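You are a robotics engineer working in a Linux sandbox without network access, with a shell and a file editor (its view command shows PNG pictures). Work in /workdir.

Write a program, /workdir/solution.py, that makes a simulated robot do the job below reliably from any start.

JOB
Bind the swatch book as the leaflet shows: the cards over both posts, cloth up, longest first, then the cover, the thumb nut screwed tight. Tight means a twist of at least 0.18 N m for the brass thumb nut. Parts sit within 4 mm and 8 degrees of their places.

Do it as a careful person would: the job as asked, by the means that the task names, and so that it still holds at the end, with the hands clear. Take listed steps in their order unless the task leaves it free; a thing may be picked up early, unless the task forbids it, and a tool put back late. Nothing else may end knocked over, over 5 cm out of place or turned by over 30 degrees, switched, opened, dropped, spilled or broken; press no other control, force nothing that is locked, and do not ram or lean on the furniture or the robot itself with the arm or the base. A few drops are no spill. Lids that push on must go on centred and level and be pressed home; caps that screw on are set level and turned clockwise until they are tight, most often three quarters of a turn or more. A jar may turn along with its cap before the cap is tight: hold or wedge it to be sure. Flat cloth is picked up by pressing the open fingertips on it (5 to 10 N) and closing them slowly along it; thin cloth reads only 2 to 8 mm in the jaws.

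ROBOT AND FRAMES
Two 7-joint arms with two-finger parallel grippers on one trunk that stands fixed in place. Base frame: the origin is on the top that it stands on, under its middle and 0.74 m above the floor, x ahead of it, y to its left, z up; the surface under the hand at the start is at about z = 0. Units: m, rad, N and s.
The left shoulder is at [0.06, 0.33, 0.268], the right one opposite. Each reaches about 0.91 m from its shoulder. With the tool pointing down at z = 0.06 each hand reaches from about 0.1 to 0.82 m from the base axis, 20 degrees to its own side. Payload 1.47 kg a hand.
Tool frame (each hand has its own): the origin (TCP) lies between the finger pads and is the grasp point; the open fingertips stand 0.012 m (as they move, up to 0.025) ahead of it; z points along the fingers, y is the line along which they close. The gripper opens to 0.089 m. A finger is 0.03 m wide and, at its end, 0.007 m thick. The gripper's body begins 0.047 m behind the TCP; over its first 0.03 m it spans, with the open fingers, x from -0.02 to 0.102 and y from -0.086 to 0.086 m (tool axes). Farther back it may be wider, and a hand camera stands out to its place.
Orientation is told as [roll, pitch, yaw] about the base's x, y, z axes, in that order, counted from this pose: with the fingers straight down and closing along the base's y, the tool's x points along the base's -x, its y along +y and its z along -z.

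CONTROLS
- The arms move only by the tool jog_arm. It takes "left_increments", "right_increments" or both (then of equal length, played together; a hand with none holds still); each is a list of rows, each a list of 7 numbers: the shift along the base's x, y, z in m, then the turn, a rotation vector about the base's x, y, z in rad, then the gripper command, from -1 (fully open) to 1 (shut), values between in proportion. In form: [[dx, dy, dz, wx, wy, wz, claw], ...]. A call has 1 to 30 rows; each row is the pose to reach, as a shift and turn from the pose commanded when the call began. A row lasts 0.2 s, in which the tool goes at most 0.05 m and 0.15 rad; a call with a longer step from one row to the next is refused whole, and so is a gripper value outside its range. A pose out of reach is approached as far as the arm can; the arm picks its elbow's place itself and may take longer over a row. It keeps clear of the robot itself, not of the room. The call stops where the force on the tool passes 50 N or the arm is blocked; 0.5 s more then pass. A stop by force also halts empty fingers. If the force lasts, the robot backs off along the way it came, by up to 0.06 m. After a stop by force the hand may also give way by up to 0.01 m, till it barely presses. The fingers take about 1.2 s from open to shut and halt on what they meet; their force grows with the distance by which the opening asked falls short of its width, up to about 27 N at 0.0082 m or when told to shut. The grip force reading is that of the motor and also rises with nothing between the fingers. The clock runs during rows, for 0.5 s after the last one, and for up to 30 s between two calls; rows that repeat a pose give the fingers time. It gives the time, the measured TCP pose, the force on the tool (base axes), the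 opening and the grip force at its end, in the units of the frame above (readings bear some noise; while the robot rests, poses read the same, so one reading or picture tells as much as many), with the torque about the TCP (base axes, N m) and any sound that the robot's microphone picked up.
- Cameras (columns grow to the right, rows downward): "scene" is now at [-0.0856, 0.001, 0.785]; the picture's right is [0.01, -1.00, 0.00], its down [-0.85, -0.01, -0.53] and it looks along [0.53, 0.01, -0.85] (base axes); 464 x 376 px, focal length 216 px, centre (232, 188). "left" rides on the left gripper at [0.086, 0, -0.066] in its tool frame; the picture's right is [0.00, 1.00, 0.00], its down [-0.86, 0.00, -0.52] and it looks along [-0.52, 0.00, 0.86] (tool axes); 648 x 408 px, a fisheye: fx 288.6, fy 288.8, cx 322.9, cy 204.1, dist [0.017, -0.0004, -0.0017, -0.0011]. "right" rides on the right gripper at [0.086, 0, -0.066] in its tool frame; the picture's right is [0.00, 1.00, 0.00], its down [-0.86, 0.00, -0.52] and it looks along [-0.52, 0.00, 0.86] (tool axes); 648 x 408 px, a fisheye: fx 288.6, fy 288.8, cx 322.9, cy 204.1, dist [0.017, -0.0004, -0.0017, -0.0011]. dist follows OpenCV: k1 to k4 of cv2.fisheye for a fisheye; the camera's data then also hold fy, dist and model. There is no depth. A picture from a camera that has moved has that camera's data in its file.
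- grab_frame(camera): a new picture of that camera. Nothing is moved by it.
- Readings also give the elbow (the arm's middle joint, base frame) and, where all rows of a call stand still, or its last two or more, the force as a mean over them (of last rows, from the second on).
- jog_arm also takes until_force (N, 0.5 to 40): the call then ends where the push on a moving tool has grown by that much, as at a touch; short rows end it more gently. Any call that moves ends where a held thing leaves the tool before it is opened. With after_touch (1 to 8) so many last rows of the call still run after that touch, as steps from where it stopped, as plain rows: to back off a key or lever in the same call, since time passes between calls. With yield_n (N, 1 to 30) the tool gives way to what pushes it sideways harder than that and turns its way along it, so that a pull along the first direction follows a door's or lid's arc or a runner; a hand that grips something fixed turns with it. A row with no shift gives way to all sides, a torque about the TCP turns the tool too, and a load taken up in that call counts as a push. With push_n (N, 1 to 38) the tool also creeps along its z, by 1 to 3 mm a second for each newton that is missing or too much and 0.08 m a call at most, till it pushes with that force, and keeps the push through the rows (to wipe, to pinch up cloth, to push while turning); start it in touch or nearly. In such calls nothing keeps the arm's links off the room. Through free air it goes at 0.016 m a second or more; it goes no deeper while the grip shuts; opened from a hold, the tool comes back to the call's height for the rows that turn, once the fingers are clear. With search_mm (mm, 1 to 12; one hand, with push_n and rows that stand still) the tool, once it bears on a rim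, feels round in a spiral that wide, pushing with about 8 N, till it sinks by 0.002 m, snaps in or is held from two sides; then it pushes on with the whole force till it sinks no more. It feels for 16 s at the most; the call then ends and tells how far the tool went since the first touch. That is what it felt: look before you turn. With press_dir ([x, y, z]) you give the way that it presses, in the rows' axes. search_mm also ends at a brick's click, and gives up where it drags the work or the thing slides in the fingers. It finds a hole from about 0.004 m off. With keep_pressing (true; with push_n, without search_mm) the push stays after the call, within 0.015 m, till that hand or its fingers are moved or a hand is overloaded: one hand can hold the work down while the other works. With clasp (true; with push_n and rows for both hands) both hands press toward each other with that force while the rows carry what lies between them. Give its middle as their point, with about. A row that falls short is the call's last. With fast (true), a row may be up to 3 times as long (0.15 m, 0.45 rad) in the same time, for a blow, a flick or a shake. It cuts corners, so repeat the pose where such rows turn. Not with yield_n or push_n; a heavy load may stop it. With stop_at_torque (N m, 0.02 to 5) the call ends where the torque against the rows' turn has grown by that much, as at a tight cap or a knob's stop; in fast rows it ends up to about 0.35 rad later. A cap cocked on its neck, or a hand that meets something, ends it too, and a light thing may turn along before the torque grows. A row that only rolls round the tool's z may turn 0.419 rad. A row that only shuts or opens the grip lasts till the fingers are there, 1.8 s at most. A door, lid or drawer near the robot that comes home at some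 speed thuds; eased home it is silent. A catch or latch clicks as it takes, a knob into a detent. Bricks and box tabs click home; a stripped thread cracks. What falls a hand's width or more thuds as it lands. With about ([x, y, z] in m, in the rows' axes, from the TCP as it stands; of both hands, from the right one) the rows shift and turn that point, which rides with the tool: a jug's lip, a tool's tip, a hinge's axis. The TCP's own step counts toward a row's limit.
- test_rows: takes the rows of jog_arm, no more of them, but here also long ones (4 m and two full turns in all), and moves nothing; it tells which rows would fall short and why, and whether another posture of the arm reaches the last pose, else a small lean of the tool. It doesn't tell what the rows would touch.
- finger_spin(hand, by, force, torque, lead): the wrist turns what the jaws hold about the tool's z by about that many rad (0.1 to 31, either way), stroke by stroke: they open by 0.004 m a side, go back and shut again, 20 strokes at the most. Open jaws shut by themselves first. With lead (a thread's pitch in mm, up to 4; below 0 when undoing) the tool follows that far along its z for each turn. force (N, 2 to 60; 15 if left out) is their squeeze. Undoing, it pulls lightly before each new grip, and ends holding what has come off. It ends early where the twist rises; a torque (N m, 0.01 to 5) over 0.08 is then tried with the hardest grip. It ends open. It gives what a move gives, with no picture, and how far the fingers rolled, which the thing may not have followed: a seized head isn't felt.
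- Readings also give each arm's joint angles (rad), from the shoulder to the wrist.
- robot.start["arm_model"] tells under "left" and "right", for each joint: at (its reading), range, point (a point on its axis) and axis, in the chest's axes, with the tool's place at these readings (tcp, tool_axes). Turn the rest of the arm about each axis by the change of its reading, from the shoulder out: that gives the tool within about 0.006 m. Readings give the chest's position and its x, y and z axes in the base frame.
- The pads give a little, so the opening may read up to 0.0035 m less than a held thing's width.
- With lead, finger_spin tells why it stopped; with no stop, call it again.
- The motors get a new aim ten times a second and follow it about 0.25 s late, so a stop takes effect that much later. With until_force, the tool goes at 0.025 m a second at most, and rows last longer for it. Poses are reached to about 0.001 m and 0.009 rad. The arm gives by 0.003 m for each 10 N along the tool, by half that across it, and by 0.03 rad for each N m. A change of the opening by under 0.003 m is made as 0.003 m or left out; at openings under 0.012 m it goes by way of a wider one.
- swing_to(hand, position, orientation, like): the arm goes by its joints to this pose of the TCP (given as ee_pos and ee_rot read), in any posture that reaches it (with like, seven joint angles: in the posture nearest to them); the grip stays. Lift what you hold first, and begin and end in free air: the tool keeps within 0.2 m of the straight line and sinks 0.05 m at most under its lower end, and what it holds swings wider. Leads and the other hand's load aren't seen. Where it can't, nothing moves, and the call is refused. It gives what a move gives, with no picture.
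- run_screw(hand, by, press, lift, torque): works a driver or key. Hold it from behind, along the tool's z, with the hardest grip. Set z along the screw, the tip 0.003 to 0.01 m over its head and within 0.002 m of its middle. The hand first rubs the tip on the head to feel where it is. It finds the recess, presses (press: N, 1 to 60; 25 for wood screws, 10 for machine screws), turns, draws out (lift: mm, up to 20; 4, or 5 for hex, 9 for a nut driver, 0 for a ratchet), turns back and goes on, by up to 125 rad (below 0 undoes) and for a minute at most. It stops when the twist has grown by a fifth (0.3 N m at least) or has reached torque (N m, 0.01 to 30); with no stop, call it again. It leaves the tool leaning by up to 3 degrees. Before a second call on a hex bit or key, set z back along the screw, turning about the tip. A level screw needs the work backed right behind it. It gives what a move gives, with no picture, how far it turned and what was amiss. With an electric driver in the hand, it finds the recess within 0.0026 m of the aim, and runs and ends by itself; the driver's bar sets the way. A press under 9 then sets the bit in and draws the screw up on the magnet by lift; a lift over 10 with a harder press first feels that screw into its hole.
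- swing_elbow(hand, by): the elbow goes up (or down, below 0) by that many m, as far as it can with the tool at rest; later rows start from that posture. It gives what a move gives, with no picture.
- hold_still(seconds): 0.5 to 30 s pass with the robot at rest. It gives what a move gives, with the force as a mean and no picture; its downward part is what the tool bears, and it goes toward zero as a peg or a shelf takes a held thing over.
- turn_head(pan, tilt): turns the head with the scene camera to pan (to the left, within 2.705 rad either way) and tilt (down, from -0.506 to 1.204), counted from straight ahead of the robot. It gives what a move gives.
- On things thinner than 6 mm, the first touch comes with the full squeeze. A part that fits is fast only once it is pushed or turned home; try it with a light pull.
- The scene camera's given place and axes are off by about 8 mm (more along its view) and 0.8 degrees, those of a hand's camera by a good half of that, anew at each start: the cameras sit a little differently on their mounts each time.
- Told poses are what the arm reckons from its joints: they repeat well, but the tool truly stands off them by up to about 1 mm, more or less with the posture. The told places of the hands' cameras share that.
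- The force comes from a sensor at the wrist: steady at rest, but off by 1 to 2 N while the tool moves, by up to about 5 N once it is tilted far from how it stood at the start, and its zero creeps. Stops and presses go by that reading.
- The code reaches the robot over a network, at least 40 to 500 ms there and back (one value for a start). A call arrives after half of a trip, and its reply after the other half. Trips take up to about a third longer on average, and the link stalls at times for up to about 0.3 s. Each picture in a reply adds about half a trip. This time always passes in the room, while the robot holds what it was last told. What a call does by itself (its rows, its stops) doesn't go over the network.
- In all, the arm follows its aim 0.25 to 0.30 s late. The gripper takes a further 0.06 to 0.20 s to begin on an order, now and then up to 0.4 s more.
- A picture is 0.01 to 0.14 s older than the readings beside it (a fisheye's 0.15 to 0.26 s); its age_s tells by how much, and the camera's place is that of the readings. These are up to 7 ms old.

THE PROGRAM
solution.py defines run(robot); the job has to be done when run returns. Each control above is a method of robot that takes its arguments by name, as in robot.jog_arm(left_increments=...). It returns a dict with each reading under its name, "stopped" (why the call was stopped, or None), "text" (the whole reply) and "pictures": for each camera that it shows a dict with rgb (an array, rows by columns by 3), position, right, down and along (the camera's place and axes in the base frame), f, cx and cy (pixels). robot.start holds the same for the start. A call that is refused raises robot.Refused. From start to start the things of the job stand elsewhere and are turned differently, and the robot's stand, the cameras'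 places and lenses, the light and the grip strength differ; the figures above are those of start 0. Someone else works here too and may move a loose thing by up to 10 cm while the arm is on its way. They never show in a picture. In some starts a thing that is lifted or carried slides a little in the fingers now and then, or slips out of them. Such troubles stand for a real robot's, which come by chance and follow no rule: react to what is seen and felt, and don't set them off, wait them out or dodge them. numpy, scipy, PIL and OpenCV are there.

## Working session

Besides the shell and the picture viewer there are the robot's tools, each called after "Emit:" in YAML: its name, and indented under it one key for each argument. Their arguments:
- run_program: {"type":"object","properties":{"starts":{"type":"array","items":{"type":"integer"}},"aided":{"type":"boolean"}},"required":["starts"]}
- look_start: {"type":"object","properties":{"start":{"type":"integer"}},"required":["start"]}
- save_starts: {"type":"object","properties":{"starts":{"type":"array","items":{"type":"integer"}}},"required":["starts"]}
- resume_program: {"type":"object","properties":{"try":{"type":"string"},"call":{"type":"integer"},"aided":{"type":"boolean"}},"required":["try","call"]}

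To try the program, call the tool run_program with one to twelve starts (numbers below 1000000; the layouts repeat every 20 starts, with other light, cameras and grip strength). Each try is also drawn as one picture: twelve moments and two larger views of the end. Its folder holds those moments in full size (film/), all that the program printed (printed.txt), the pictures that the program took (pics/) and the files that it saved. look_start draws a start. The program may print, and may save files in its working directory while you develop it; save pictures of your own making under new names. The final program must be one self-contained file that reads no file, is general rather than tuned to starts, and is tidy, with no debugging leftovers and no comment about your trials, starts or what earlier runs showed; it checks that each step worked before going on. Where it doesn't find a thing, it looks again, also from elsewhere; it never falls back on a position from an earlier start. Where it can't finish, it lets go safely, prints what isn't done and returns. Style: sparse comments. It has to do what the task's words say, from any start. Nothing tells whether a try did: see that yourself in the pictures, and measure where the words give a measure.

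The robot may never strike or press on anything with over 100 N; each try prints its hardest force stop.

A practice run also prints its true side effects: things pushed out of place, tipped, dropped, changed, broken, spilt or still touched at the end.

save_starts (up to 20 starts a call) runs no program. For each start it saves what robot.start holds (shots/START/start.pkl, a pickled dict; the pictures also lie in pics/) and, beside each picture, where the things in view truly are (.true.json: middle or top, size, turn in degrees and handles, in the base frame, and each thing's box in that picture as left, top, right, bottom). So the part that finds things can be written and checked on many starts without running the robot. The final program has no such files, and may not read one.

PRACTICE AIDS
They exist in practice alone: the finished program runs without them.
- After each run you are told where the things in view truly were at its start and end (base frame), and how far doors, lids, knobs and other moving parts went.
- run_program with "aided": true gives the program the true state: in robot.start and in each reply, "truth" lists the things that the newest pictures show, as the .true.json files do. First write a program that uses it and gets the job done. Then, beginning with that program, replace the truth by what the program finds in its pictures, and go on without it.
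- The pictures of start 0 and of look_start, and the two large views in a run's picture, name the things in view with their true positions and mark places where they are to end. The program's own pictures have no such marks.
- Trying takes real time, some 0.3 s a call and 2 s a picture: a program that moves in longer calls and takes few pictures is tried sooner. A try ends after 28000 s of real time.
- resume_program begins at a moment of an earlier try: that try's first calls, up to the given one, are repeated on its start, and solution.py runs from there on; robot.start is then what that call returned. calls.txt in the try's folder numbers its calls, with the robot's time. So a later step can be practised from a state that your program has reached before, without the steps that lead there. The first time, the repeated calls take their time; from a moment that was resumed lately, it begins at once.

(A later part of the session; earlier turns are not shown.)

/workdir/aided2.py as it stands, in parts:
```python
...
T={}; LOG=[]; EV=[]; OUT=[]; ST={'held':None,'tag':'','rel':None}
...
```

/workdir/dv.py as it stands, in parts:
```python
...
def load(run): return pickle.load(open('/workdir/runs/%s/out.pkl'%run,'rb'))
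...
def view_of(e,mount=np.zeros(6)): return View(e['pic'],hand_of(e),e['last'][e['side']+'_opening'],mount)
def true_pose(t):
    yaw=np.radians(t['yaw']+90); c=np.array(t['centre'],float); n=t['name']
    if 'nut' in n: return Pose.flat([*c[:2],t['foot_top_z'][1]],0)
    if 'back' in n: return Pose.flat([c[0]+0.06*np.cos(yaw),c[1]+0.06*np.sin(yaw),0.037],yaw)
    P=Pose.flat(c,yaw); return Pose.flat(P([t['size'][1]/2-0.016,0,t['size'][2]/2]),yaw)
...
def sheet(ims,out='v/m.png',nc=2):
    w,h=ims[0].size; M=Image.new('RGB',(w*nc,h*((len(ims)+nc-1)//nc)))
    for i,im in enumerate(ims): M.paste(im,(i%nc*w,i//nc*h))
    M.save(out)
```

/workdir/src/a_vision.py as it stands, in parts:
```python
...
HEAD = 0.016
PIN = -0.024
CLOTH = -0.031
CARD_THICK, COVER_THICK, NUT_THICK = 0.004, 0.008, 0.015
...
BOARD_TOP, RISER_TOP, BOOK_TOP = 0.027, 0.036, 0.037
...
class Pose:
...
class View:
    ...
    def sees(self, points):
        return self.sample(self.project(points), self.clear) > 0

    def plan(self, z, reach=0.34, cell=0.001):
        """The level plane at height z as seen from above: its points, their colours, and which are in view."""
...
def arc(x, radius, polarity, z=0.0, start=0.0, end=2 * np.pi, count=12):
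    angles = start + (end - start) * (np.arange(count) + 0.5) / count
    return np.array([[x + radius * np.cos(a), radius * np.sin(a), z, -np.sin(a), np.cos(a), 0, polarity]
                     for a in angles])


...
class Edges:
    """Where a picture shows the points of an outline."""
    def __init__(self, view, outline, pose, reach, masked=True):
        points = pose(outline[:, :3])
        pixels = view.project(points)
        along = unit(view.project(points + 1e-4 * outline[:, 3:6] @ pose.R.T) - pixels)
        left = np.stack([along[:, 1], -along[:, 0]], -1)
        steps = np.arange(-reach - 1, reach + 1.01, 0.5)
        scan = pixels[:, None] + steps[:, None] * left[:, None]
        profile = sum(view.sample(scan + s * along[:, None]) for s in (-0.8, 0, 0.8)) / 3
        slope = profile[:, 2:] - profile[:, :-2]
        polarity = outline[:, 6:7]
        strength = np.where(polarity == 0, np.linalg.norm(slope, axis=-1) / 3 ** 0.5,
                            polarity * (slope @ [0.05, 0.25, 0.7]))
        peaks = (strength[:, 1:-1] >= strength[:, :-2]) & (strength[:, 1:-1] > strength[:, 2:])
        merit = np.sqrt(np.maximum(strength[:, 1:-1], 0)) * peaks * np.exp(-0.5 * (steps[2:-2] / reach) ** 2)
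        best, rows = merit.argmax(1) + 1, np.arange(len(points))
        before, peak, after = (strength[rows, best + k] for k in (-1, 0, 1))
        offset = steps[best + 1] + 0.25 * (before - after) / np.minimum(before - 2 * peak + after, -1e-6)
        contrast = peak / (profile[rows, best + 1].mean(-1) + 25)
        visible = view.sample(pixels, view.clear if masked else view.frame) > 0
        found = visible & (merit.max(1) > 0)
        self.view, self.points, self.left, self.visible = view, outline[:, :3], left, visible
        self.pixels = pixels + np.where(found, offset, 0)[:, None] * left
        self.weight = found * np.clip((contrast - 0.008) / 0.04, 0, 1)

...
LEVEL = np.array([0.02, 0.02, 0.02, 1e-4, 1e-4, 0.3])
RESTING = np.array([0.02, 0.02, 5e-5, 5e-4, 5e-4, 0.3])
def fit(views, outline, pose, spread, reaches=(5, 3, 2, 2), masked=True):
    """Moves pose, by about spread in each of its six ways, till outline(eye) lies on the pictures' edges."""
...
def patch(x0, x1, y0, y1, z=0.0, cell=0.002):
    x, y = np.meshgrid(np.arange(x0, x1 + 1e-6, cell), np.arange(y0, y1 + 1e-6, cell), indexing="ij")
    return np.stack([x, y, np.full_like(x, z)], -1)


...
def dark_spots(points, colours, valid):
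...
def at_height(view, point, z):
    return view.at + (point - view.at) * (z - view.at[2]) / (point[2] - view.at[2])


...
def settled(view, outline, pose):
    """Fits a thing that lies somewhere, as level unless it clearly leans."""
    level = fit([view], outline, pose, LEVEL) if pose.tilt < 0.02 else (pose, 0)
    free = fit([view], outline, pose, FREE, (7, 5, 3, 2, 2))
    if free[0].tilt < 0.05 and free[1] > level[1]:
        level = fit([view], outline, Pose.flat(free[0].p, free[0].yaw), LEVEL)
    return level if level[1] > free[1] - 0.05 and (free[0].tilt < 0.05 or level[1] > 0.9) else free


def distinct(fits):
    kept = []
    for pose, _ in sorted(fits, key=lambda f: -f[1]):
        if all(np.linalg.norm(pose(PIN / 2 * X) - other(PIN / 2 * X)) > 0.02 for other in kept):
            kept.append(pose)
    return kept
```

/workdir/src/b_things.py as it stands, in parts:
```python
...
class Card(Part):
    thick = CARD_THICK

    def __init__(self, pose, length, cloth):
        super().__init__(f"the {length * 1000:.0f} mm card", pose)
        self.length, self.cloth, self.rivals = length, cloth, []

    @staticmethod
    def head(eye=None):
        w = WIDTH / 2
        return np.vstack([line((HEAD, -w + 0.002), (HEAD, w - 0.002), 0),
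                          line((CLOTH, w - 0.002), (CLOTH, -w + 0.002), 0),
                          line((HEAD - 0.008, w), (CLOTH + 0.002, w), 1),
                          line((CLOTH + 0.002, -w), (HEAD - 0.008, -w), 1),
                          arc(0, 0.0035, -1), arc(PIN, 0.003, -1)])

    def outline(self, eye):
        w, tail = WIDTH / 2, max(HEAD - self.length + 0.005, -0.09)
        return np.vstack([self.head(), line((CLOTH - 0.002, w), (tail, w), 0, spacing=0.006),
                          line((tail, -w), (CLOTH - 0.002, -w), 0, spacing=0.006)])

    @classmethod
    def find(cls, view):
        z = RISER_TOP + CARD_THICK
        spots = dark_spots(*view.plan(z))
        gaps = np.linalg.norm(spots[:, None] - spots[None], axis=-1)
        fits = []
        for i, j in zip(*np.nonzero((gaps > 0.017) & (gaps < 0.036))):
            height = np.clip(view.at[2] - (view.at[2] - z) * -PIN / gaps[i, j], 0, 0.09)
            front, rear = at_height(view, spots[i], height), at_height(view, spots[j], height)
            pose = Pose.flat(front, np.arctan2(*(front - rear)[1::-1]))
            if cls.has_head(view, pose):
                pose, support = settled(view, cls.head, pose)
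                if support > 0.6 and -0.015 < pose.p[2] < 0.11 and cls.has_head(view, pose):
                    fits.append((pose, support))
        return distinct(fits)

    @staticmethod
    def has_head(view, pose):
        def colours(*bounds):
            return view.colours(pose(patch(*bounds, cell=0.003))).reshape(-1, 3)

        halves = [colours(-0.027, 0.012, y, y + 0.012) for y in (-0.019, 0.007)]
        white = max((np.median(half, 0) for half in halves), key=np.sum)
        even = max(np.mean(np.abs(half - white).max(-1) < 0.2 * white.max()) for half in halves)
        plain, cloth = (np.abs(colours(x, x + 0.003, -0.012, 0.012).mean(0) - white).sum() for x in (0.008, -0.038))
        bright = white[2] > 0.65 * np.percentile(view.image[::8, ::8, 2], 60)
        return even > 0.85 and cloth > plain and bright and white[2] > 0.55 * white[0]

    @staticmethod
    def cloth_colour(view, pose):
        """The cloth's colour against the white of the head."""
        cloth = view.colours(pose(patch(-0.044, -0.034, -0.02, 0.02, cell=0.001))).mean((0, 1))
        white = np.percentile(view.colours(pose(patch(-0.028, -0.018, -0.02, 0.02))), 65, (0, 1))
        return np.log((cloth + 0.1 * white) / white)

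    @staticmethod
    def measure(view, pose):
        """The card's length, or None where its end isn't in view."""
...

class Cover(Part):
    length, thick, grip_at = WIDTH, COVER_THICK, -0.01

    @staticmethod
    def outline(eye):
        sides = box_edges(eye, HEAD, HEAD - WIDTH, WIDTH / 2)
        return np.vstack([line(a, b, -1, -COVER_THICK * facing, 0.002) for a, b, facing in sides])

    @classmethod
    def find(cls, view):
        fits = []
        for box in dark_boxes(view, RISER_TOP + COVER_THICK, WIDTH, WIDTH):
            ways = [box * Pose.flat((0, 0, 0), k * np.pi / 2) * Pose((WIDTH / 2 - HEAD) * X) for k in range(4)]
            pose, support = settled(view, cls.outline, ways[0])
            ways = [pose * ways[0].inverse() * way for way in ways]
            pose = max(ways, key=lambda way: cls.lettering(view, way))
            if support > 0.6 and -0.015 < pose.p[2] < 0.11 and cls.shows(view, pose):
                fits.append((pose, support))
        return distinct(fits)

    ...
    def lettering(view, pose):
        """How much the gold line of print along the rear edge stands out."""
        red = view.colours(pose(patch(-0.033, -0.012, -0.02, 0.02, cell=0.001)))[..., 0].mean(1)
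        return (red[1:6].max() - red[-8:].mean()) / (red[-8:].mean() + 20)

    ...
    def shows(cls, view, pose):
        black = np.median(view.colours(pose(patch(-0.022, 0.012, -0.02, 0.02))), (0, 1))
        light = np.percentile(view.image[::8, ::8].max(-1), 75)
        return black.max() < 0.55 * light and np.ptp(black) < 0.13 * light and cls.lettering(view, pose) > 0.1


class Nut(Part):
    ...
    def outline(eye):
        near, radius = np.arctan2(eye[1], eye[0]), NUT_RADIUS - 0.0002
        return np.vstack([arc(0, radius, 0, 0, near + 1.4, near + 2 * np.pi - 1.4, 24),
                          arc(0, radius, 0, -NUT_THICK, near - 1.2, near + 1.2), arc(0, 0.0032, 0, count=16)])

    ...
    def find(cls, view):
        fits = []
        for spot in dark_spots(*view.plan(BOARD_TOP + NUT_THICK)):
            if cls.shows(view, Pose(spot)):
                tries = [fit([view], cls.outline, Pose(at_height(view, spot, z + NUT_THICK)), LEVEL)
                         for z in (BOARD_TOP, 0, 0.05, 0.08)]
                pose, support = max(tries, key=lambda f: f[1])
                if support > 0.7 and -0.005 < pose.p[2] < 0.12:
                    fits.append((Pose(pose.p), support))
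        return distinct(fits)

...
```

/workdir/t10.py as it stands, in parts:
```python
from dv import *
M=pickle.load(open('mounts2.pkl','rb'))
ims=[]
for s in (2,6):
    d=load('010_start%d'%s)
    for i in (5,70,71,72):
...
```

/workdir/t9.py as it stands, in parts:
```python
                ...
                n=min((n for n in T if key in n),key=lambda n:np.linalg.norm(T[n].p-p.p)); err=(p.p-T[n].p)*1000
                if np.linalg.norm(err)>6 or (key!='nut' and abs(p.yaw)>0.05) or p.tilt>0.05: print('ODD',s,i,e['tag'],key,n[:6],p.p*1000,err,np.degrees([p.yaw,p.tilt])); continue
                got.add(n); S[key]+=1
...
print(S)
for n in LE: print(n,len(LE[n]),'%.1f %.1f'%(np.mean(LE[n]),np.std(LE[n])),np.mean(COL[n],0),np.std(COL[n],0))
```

View /workdir/v/m.png

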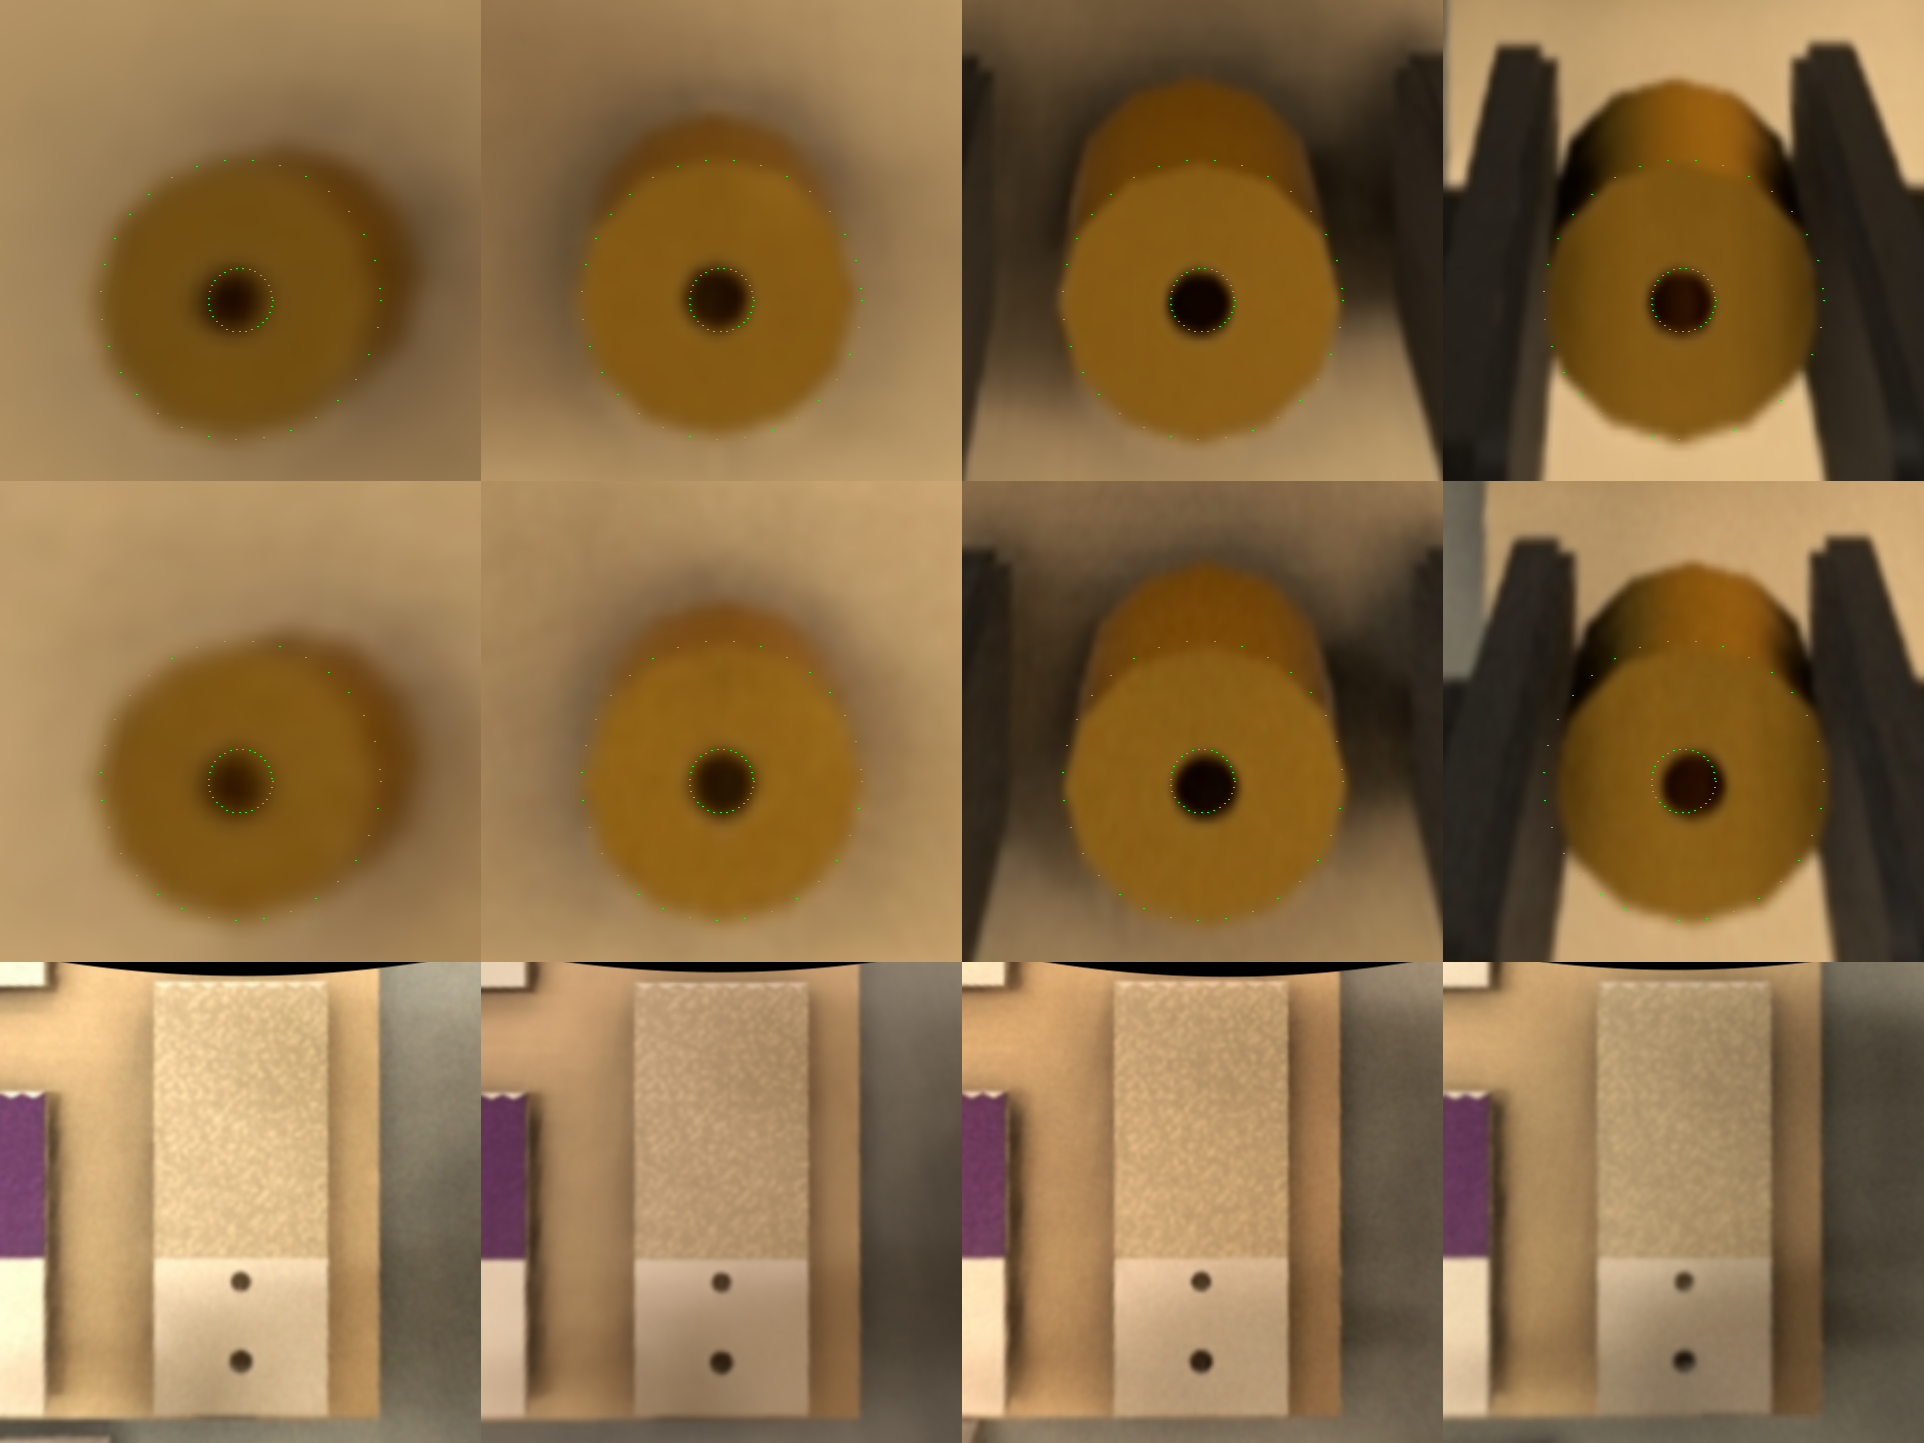

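```bash
cd /workdir && python3 - <<'E'
s=open('src/b_things.py').read()
a=s.index('    @staticmethod\n    def has_head'); b=s.index('class Cover')
s=s[:a]+'''    @staticmethod
    def has_head(view, pose):
        def colours(*bounds):
            return view.colours(pose(patch(*bounds, cell=0.003))).reshape(-1, 3)

        middle = colours(-0.018, -0.006, -0.009, 0.009)
        white = np.median(middle, 0)
        halves = [np.vstack([middle, colours(-0.027, 0.012, y, y + 0.012)]) for y in (-0.019, 0.007)]
        even = max(np.mean(np.abs(half - white).max(-1) < 0.25 * white.max()) for half in halves)
        bright = white[2] > 0.65 * np.percentile(view.image[::8, ::8, 2], 60)
        return even > 0.85 and bright and white[2] > 0.55 * white[0]

    @staticmethod
    def cloth_colour(view, pose):
        """The cloth's hue and lightness against the white of the head."""
        cloth = view.colours(pose(patch(-0.044, -0.034, -0.02, 0.02, cell=0.001))).mean((0, 1))
        white = np.percentile(view.colours(pose(patch(-0.028, -0.018, -0.02, 0.02))), 65, (0, 1))
        red, green, blue = cloth / white
        return np.array([red - green, green - blue, (red + green + blue) / 6])

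    @staticmethod
    def measure(view, pose):
        """The card's length, from where its long edges stop; None where that isn't in view."""
        strip = pose(patch(-0.17, CLOTH - 0.003, -0.03, 0.03, cell=0.001))[::-1]
        shade = np.log(cv2.blur(view.colours(strip), (1, 3)) + 20)
        steps = [shade[:, 6:9].mean(1) - shade[:, :3].mean(1), shade[:, -9:-6].mean(1) - shade[:, -3:].mean(1)]
        contrast = np.mean([np.linalg.norm(step, axis=-1) for step in steps], 0)
        ends = np.nonzero(np.convolve(contrast < 0.35 * np.median(contrast[:10]), np.ones(6), "valid") == 6)[0]
        if not len(ends) or not view.sees(strip[:ends[0] + 6]).all():
            return None
        return HEAD - CLOTH + 0.003 + 0.001 * ends[0]

    def shows(self, view, pose):
        cloth, length = self.cloth_colour(view, pose), self.measure(view, pose)

        def unlikeness(card):
            longer = min(abs(length - card.length) / 0.008, 1) if length else 0
            elsewhere = np.linalg.norm(pose.p - card.pose.p) > 0.008
            return np.linalg.norm(cloth - card.cloth) / 0.05 + longer + 0.7 * elsewhere

        return min(self.rivals, key=unlikeness) is self and self.has_head(view, pose)


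'''+s[b:]
s=s.replace('''                if support > 0.6 and -0.015 < pose.p[2] < 0.11 and cls.has_head(view, pose):
                    fits''','''                holes = Edges(view, cls.head()[-24:], pose, 2).support(pose)
                if support > 0.7 and holes > 0.7 and -0.015 < pose.p[2] < 0.11 and cls.has_head(view, pose):
                    fits''')
s=s.replace('''        black = np.median(view.colours(pose(patch(-0.022, 0.012, -0.02, 0.02))), (0, 1))
        light = np.percentile(view.image[::8, ::8].max(-1), 75)
        return black.max() < 0.55 * light and np.ptp(black) < 0.13 * light and cls.lettering(view, pose) > 0.1''','''        face = view.colours(pose(patch(-0.022, 0.012, -0.021, 0.021)))
        black, light = np.median(face, (0, 1)), np.percentile(view.image[::8, ::8].max(-1), 75)
        plain = np.mean(np.abs(face - black).max(-1) < 0.08 * light) > 0.85
        return plain and black.max() < 0.55 * light and np.ptp(black) < 0.13 * light and cls.lettering(view, pose) > 0.1''')
s=s.replace('''            if support > 0.6 and -0.015 < pose.p[2] < 0.11 and cls.shows(view, pose):''','''            whole = view.sees(pose(cls.outline(Z)[:, :3])).mean() > 0.9
            if whole and support > 0.65 and -0.015 < pose.p[2] < 0.11 and cls.shows(view, pose):''')
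s=s.replace("NUT_RADIUS - 0.0002","NUT_RADIUS - 0.0006").replace("arc(0, 0.0032, 0, count=16)","arc(0, 0.0031, 0, count=16)")
s=s.replace('''                tries = [fit([view], cls.outline, Pose(at_height(view, spot, z + NUT_THICK)), LEVEL)
                         for z in (BOARD_TOP, 0, 0.05, 0.08)]
                pose, support = max(tries, key=lambda f: f[1])
''','''                starts = [Pose(at_height(view, spot, z + NUT_THICK)) for z in (BOARD_TOP, 0, 0.04, 0.06, 0.08)]
                tries = [fit([view], cls.outline, start, RESTING) for start in starts]
                pose, support = next(f for f in tries if f[1] > max(other[1] for other in tries) - 0.05)
''')
open('src/b_things.py','w').write(s)
s=open('src/a_vision.py').read()
s=s.replace("return level if level[1] > free[1] - 0.05 and (free[0].tilt < 0.05 or level[1] > 0.9) else free","return level if level[1] > free[1] - 0.08 and (free[0].tilt < 0.05 or level[1] > 0.88) else free")
open('src/a_vision.py','w').write(s)
s=open('t9.py').read()
s=s.replace("np.linalg.norm(err)>6 or","np.linalg.norm(err)>(5 if e['tag']=='above' and n==e['what'] else 14) or").replace("                n=min(","                if p.p[0]>e['truth']['swatch book back']['centre'][0]+0.16: continue\n                n=min(").replace("np.mean(COL[n],0),np.std(COL[n],0)","np.mean(COL[n],0),np.std(COL[n],0)*10")
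open('t9.py','w').write(s)
E
(python3 t9.py 0 2 4 5 > v/o1.txt 2>&1 &  python3 t9.py 6 7 8 9 > v/o2.txt 2>&1; wait); cat v/o1.txt v/o2.txt
```

```text
LEN 0 0 pink swatch card 8.000000000000007
MISS survey 0 0 cream swatch card
ODD 0 0 survey cover black  [ 292.5  -136.68   42.58] [ 0.5   3.32 -1.42] [0.26 8.89]
ODD 0 2 cal card orange [ 474.5  -153.9    29.57] [-14.   -13.9  -10.43] [177.95   3.43]
ODD 0 5 survey cover black  [291.46 157.56 105.95] [ -0.54 297.56  61.95] [91.93 14.07]
ODD 0 9 cal card orange [ 471.24 -158.11   26.65] [-17.26 -18.11 -13.35] [178.5    4.41]
LEN 0 10 pink swatch card 12.00000000000001
LEN 0 28 purple swatch card 10.000000000000009
LEN 0 58 pink swatch card 4.0000000000000036
LEN 2 0 pink swatch card 7.000000000000006
ODD 2 0 survey cover black  [ 292.14 -185.28   43.74] [ 0.14  4.72 -0.26] [0.18 8.57]
LEN 2 2 pink swatch card 9.000000000000007
ODD 2 9 cal card orange [ 471.64 -206.     25.33] [-16.86 -16.   -14.67] [178.84   4.29]
LEN 2 10 pink swatch card 12.999999999999998
LEN 2 28 purple swatch card 10.000000000000009
LEN 2 58 pink swatch card 5.000000000000004
LEN 4 0 pink swatch card 10.000000000000009
MISS survey 4 0 cream swatch card
ODD 4 0 survey cover black  [ 292.26 -186.59   43.24] [ 0.26  3.41 -0.76] [0.2  8.18]
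ODD 4 2 cal card orange [ 474.46 -204.22   29.46] [-14.04 -14.22 -10.54] [177.79   3.47]
MISS survey 4 5 black book cover
ODD 4 9 cal card orange [ 469.58 -206.1    28.29] [-18.92 -16.1  -11.71] [178.86   3.67]
LEN 4 10 pink swatch card 12.00000000000001
LEN 4 28 purple swatch card 11.00000000000001
LEN 5 0 pink swatch card 8.000000000000007
ODD 5 0 survey card teal s [ 303.91 -118.     22.65] [-22.09 -13.   -17.35] [-179.35    6.52]
ODD 5 0 survey cover black  [ 292.08 -186.5    42.63] [ 0.08  3.5  -1.37] [-0.02  8.68]
ODD 5 9 cal card orange [ 470.48 -206.66   25.89] [-18.02 -16.66 -14.11] [178.82   4.26]
ODD 5 9 cal nut brass  [ 350.9  -323.63   15.  ] [ -9.1  -48.63 -27.  ] [0. 0.]
LEN 5 10 pink swatch card 12.00000000000001
LEN 5 28 purple swatch card 10.000000000000009
LEN 5 58 pink swatch card 4.0000000000000036
Counter({'card': 230, 'nut': 15, 'cover': 7})
red swatch card 12 -1.2 0.4 [ 0.43 -0.06  0.21] [0.37 0.07 0.1 ]
teal swatch card 10 -1.0 0.4 [-0.16 -0.04  0.21] [0.36 0.18 0.24]
orange swatch card 15 -0.9 1.7 [0.29 0.08 0.26] [0.36 0.28 0.35]
yellow swatch card 28 0.1 1.5 [0.19 0.36 0.31] [0.23 0.57 0.34]
pink swatch card 33 3.9 4.1 [ 0.23 -0.09  0.39] [0.26 0.2  0.25]
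purple swatch card 28 1.9 3.7 [ 0.14 -0.19  0.24] [0.28 0.28 0.23]
cream swatch card 11 0.0 1.0 [0.05 0.06 0.44] [0.26 0.15 0.12]
blue swatch card 7 0.3 0.7 [-0.02 -0.19  0.23] [0.14 0.27 0.17]
green swatch card 5 -2.0 0.6 [-0.05  0.09  0.2 ] [0.14 0.1  0.17]
LEN 6 0 pink swatch card 7.000000000000006
ODD 6 0 survey card teal s [304.06 -67.58  23.26] [-21.94 -12.58 -16.74] [-179.73    4.95]
ODD 6 0 survey cover black  [ 292.38 -136.05   43.14] [ 0.38  3.95 -0.86] [0.27 8.55]
ODD 6 9 cal card orange [ 471.1  -156.57   26.12] [-17.4  -16.57 -13.88] [179.06   4.01]
LEN 6 10 pink swatch card 12.00000000000001
LEN 6 28 purple swatch card 11.00000000000001
LEN 6 58 pink swatch card 5.000000000000004
LEN 7 0 pink swatch card 10.000000000000009
ODD 7 0 survey cover black  [ 291.79 -187.4    42.24] [-0.21  2.6  -1.76] [-0.03  8.17]
LEN 7 2 pink swatch card 9.000000000000007
ODD 7 9 cal card orange [ 471.54 -210.15   25.98] [-16.96 -20.15 -14.02] [179.21   4.73]
LEN 7 10 pink swatch card 12.999999999999998
LEN 7 28 purple swatch card 12.00000000000001
LEN 7 58 pink swatch card 5.000000000000004
ODD 8 0 survey cover black  [ 291.92 -134.7    44.05] [-0.08  5.3   0.05] [-0.08  7.86]
ODD 8 5 survey cover black  [285.54 199.25  47.57] [ -6.46 339.25   3.57] [-89.8   0. ]
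ODD 8 5 survey nut brass  [ 366.58 -238.94   15.  ] [  6.58 -13.94 -27.  ] [0. 0.]
MISS survey 8 5 brass thumb nut
ODD 8 9 cal card orange [ 471.48 -156.67   28.05] [-16.02 -16.67 -11.95] [177.57   4.72]
ODD 8 9 cal nut brass  [ 351.57 -279.35   15.  ] [ -8.43 -54.35 -27.  ] [0. 0.]
LEN 8 10 pink swatch card 12.00000000000001
LEN 8 28 purple swatch card 10.000000000000009
LEN 8 58 pink swatch card 5.000000000000004
LEN 9 0 pink swatch card 6.000000000000005
ODD 9 0 survey card teal s [ 291.43 -176.83   56.76] [-34.57 -71.83  16.76] [-0.3   3.41]
MISS survey 9 0 cream swatch card
ODD 9 0 survey cover black  [ 292.15 -185.02   44.86] [0.15 4.98 0.86] [-0.08  7.87]
ODD 9 2 cal card orange [ 476.4  -206.45   26.83] [-12.1  -16.45 -13.17] [177.47   3.86]
ODD 9 5 survey cover black  [ 278.51 -190.     43.12] [-13.49  -0.    -0.88] [-179.95    0.  ]
ODD 9 5 survey cover black  [292.74 108.94 107.43] [  0.74 298.94  63.43] [92.12 13.59]
MISS survey 9 5 black book cover
ODD 9 9 cal card orange [ 471.55 -209.53   26.69] [-16.95 -19.53 -13.31] [178.92   4.2 ]
ODD 9 9 cal nut brass  [ 365.17 -254.19   55.  ] [ 5.17 20.81 13.  ] [0. 0.]
LEN 9 10 pink swatch card 11.00000000000001
LEN 9 28 purple swatch card 10.000000000000009
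LEN 9 58 pink swatch card 5.000000000000004
Counter({'card': 233, 'nut': 13, 'cover': 7})
red swatch card 12 -1.2 0.4 [ 0.41 -0.05  0.21] [0.34 0.04 0.12]
teal swatch card 9 -0.8 0.6 [-0.16 -0.04  0.2 ] [0.29 0.08 0.22]
orange swatch card 16 -0.7 1.8 [0.27 0.08 0.24] [0.34 0.28 0.31]
pink swatch card 34 3.9 3.8 [ 0.22 -0.1   0.39] [0.17 0.13 0.2 ]
purple swatch card 28 2.3 3.7 [ 0.13 -0.19  0.23] [0.21 0.26 0.25]
cream swatch card 12 0.6 1.2 [0.04 0.07 0.43] [0.13 0.17 0.15]
yellow swatch card 28 1.1 1.5 [0.18 0.35 0.31] [0.2  0.59 0.31]
blue swatch card 10 0.2 0.9 [-0.03 -0.18  0.22] [0.07 0.19 0.17]
green swatch card 6 -1.7 0.5 [-0.05  0.09  0.19] [0.09 0.11 0.16]
```

```bash
cd /workdir && python3 - <<'E'
s=open('src/b_things.py').read()
s=s.replace('''        return HEAD - CLOTH + 0.003 + 0.001 * ends[0]
''','''        across = np.linalg.norm(np.gradient(shade[:, 10:-10].mean(1), axis=0), axis=-1)
        first = max(ends[0] - 15, 0)
        return HEAD - CLOTH + 0.004 + 0.001 * (first + across[first:ends[0] + 4].argmax())
''')
s=s.replace('distinct(fits)','distinct(view, fits)').replace("white[2] > 0.65 * np.percentile","white[2] > 0.75 * np.percentile")
open('src/b_things.py','w').write(s)
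s=open('src/a_vision.py').read()
s=s[:s.index('def distinct')]+'''def distinct(view, fits):
    """The best of the fits for each place in the picture."""
    kept, places = [], []
    for pose, _ in sorted(fits, key=lambda f: -f[1]):
        place = at_height(view, pose(PIN / 2 * X), RISER_TOP)
        if all(np.linalg.norm(place - other) > 0.027 for other in places):
            kept.append(pose)
            places.append(place)
    return kept
'''
s=s.replace("found = visible & (merit.max(1) > 0)","found = visible & (merit.max(1) > 0) & (peak > -0.25 * strength.min(1))")
open('src/a_vision.py','w').write(s)
E
cat > t11.py <<'E'
from dv import *
M=pickle.load(open('mounts2.pkl','rb'))
for s in (0,4,9):
    d=load('010_start%d'%s); e=d[0]; v=view_of(e,M[s,'left']); T=true_pose(e['truth']['cream swatch card'])
    sp=dark_spots(*v.plan(0.04)); print([(q-T.p)*1000 for q in sp if np.linalg.norm(q-T.p)<0.04],Card.has_head(v,T))
    p,su=settled(v,Card.head,T); print((p.p-T.p)*1000,p.tilt,su,Edges(v,Card.head()[-24:],p,2).support(p), [((q.p-T.p)*1000,q.yaw) for q in Card.find(v) if np.linalg.norm(q.p-T.p)<0.05])
E
python3 t11.py
```

```text
[array([-23.83,  -0.33,   0.  ])] True
[-1.77 -1.4   2.23] 4.942156062059701e-08 1.0 1.0 []
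[array([-24.77,  -0.15,   0.  ])] True
[-1.8  -1.41  2.06] 2.580956827951785e-08 1.0 1.0 []
[array([-23.74,   0.11,   0.  ])] True
[-1.7  -1.11  2.29] 6.322027276634106e-08 1.0 1.0 []
```

```bash
cd /workdir && cat > t12.py <<'E'
from dv import *
M=pickle.load(open('mounts2.pkl','rb'))
d=load('010_start2'); ims=[]
b=true_pose(d[0]['truth']['swatch book back'])
for i,z in ((58,0.036),(70,0.036)):
    e=d[i]; v=view_of(e,M[2,e['side']])
    a=v.colours(Pose([b.p[0]-0.06,b.p[1],z])(patch(-0.15,0.15,-0.32,0.32,cell=0.0004))).clip(0,255).astype(np.uint8)
    im=Image.fromarray(a); dr=ImageDraw.Draw(im)
    for n,t in d[0]['truth'].items():
        if 'card' in n or 'cover' in n:
            cx,cy=(np.array(t['centre'][:2])-[b.p[0]-0.06-0.15,b.p[1]-0.32])/0.0004; l=t['size'][1]/0.0008
            dr.rectangle([cy-65,cx-l,cy+65,cx+l],outline=(0,255,0))
    ims.append(im)
sheet(ims,nc=1)
E
python3 t12.py
```

```text
(no output)
```

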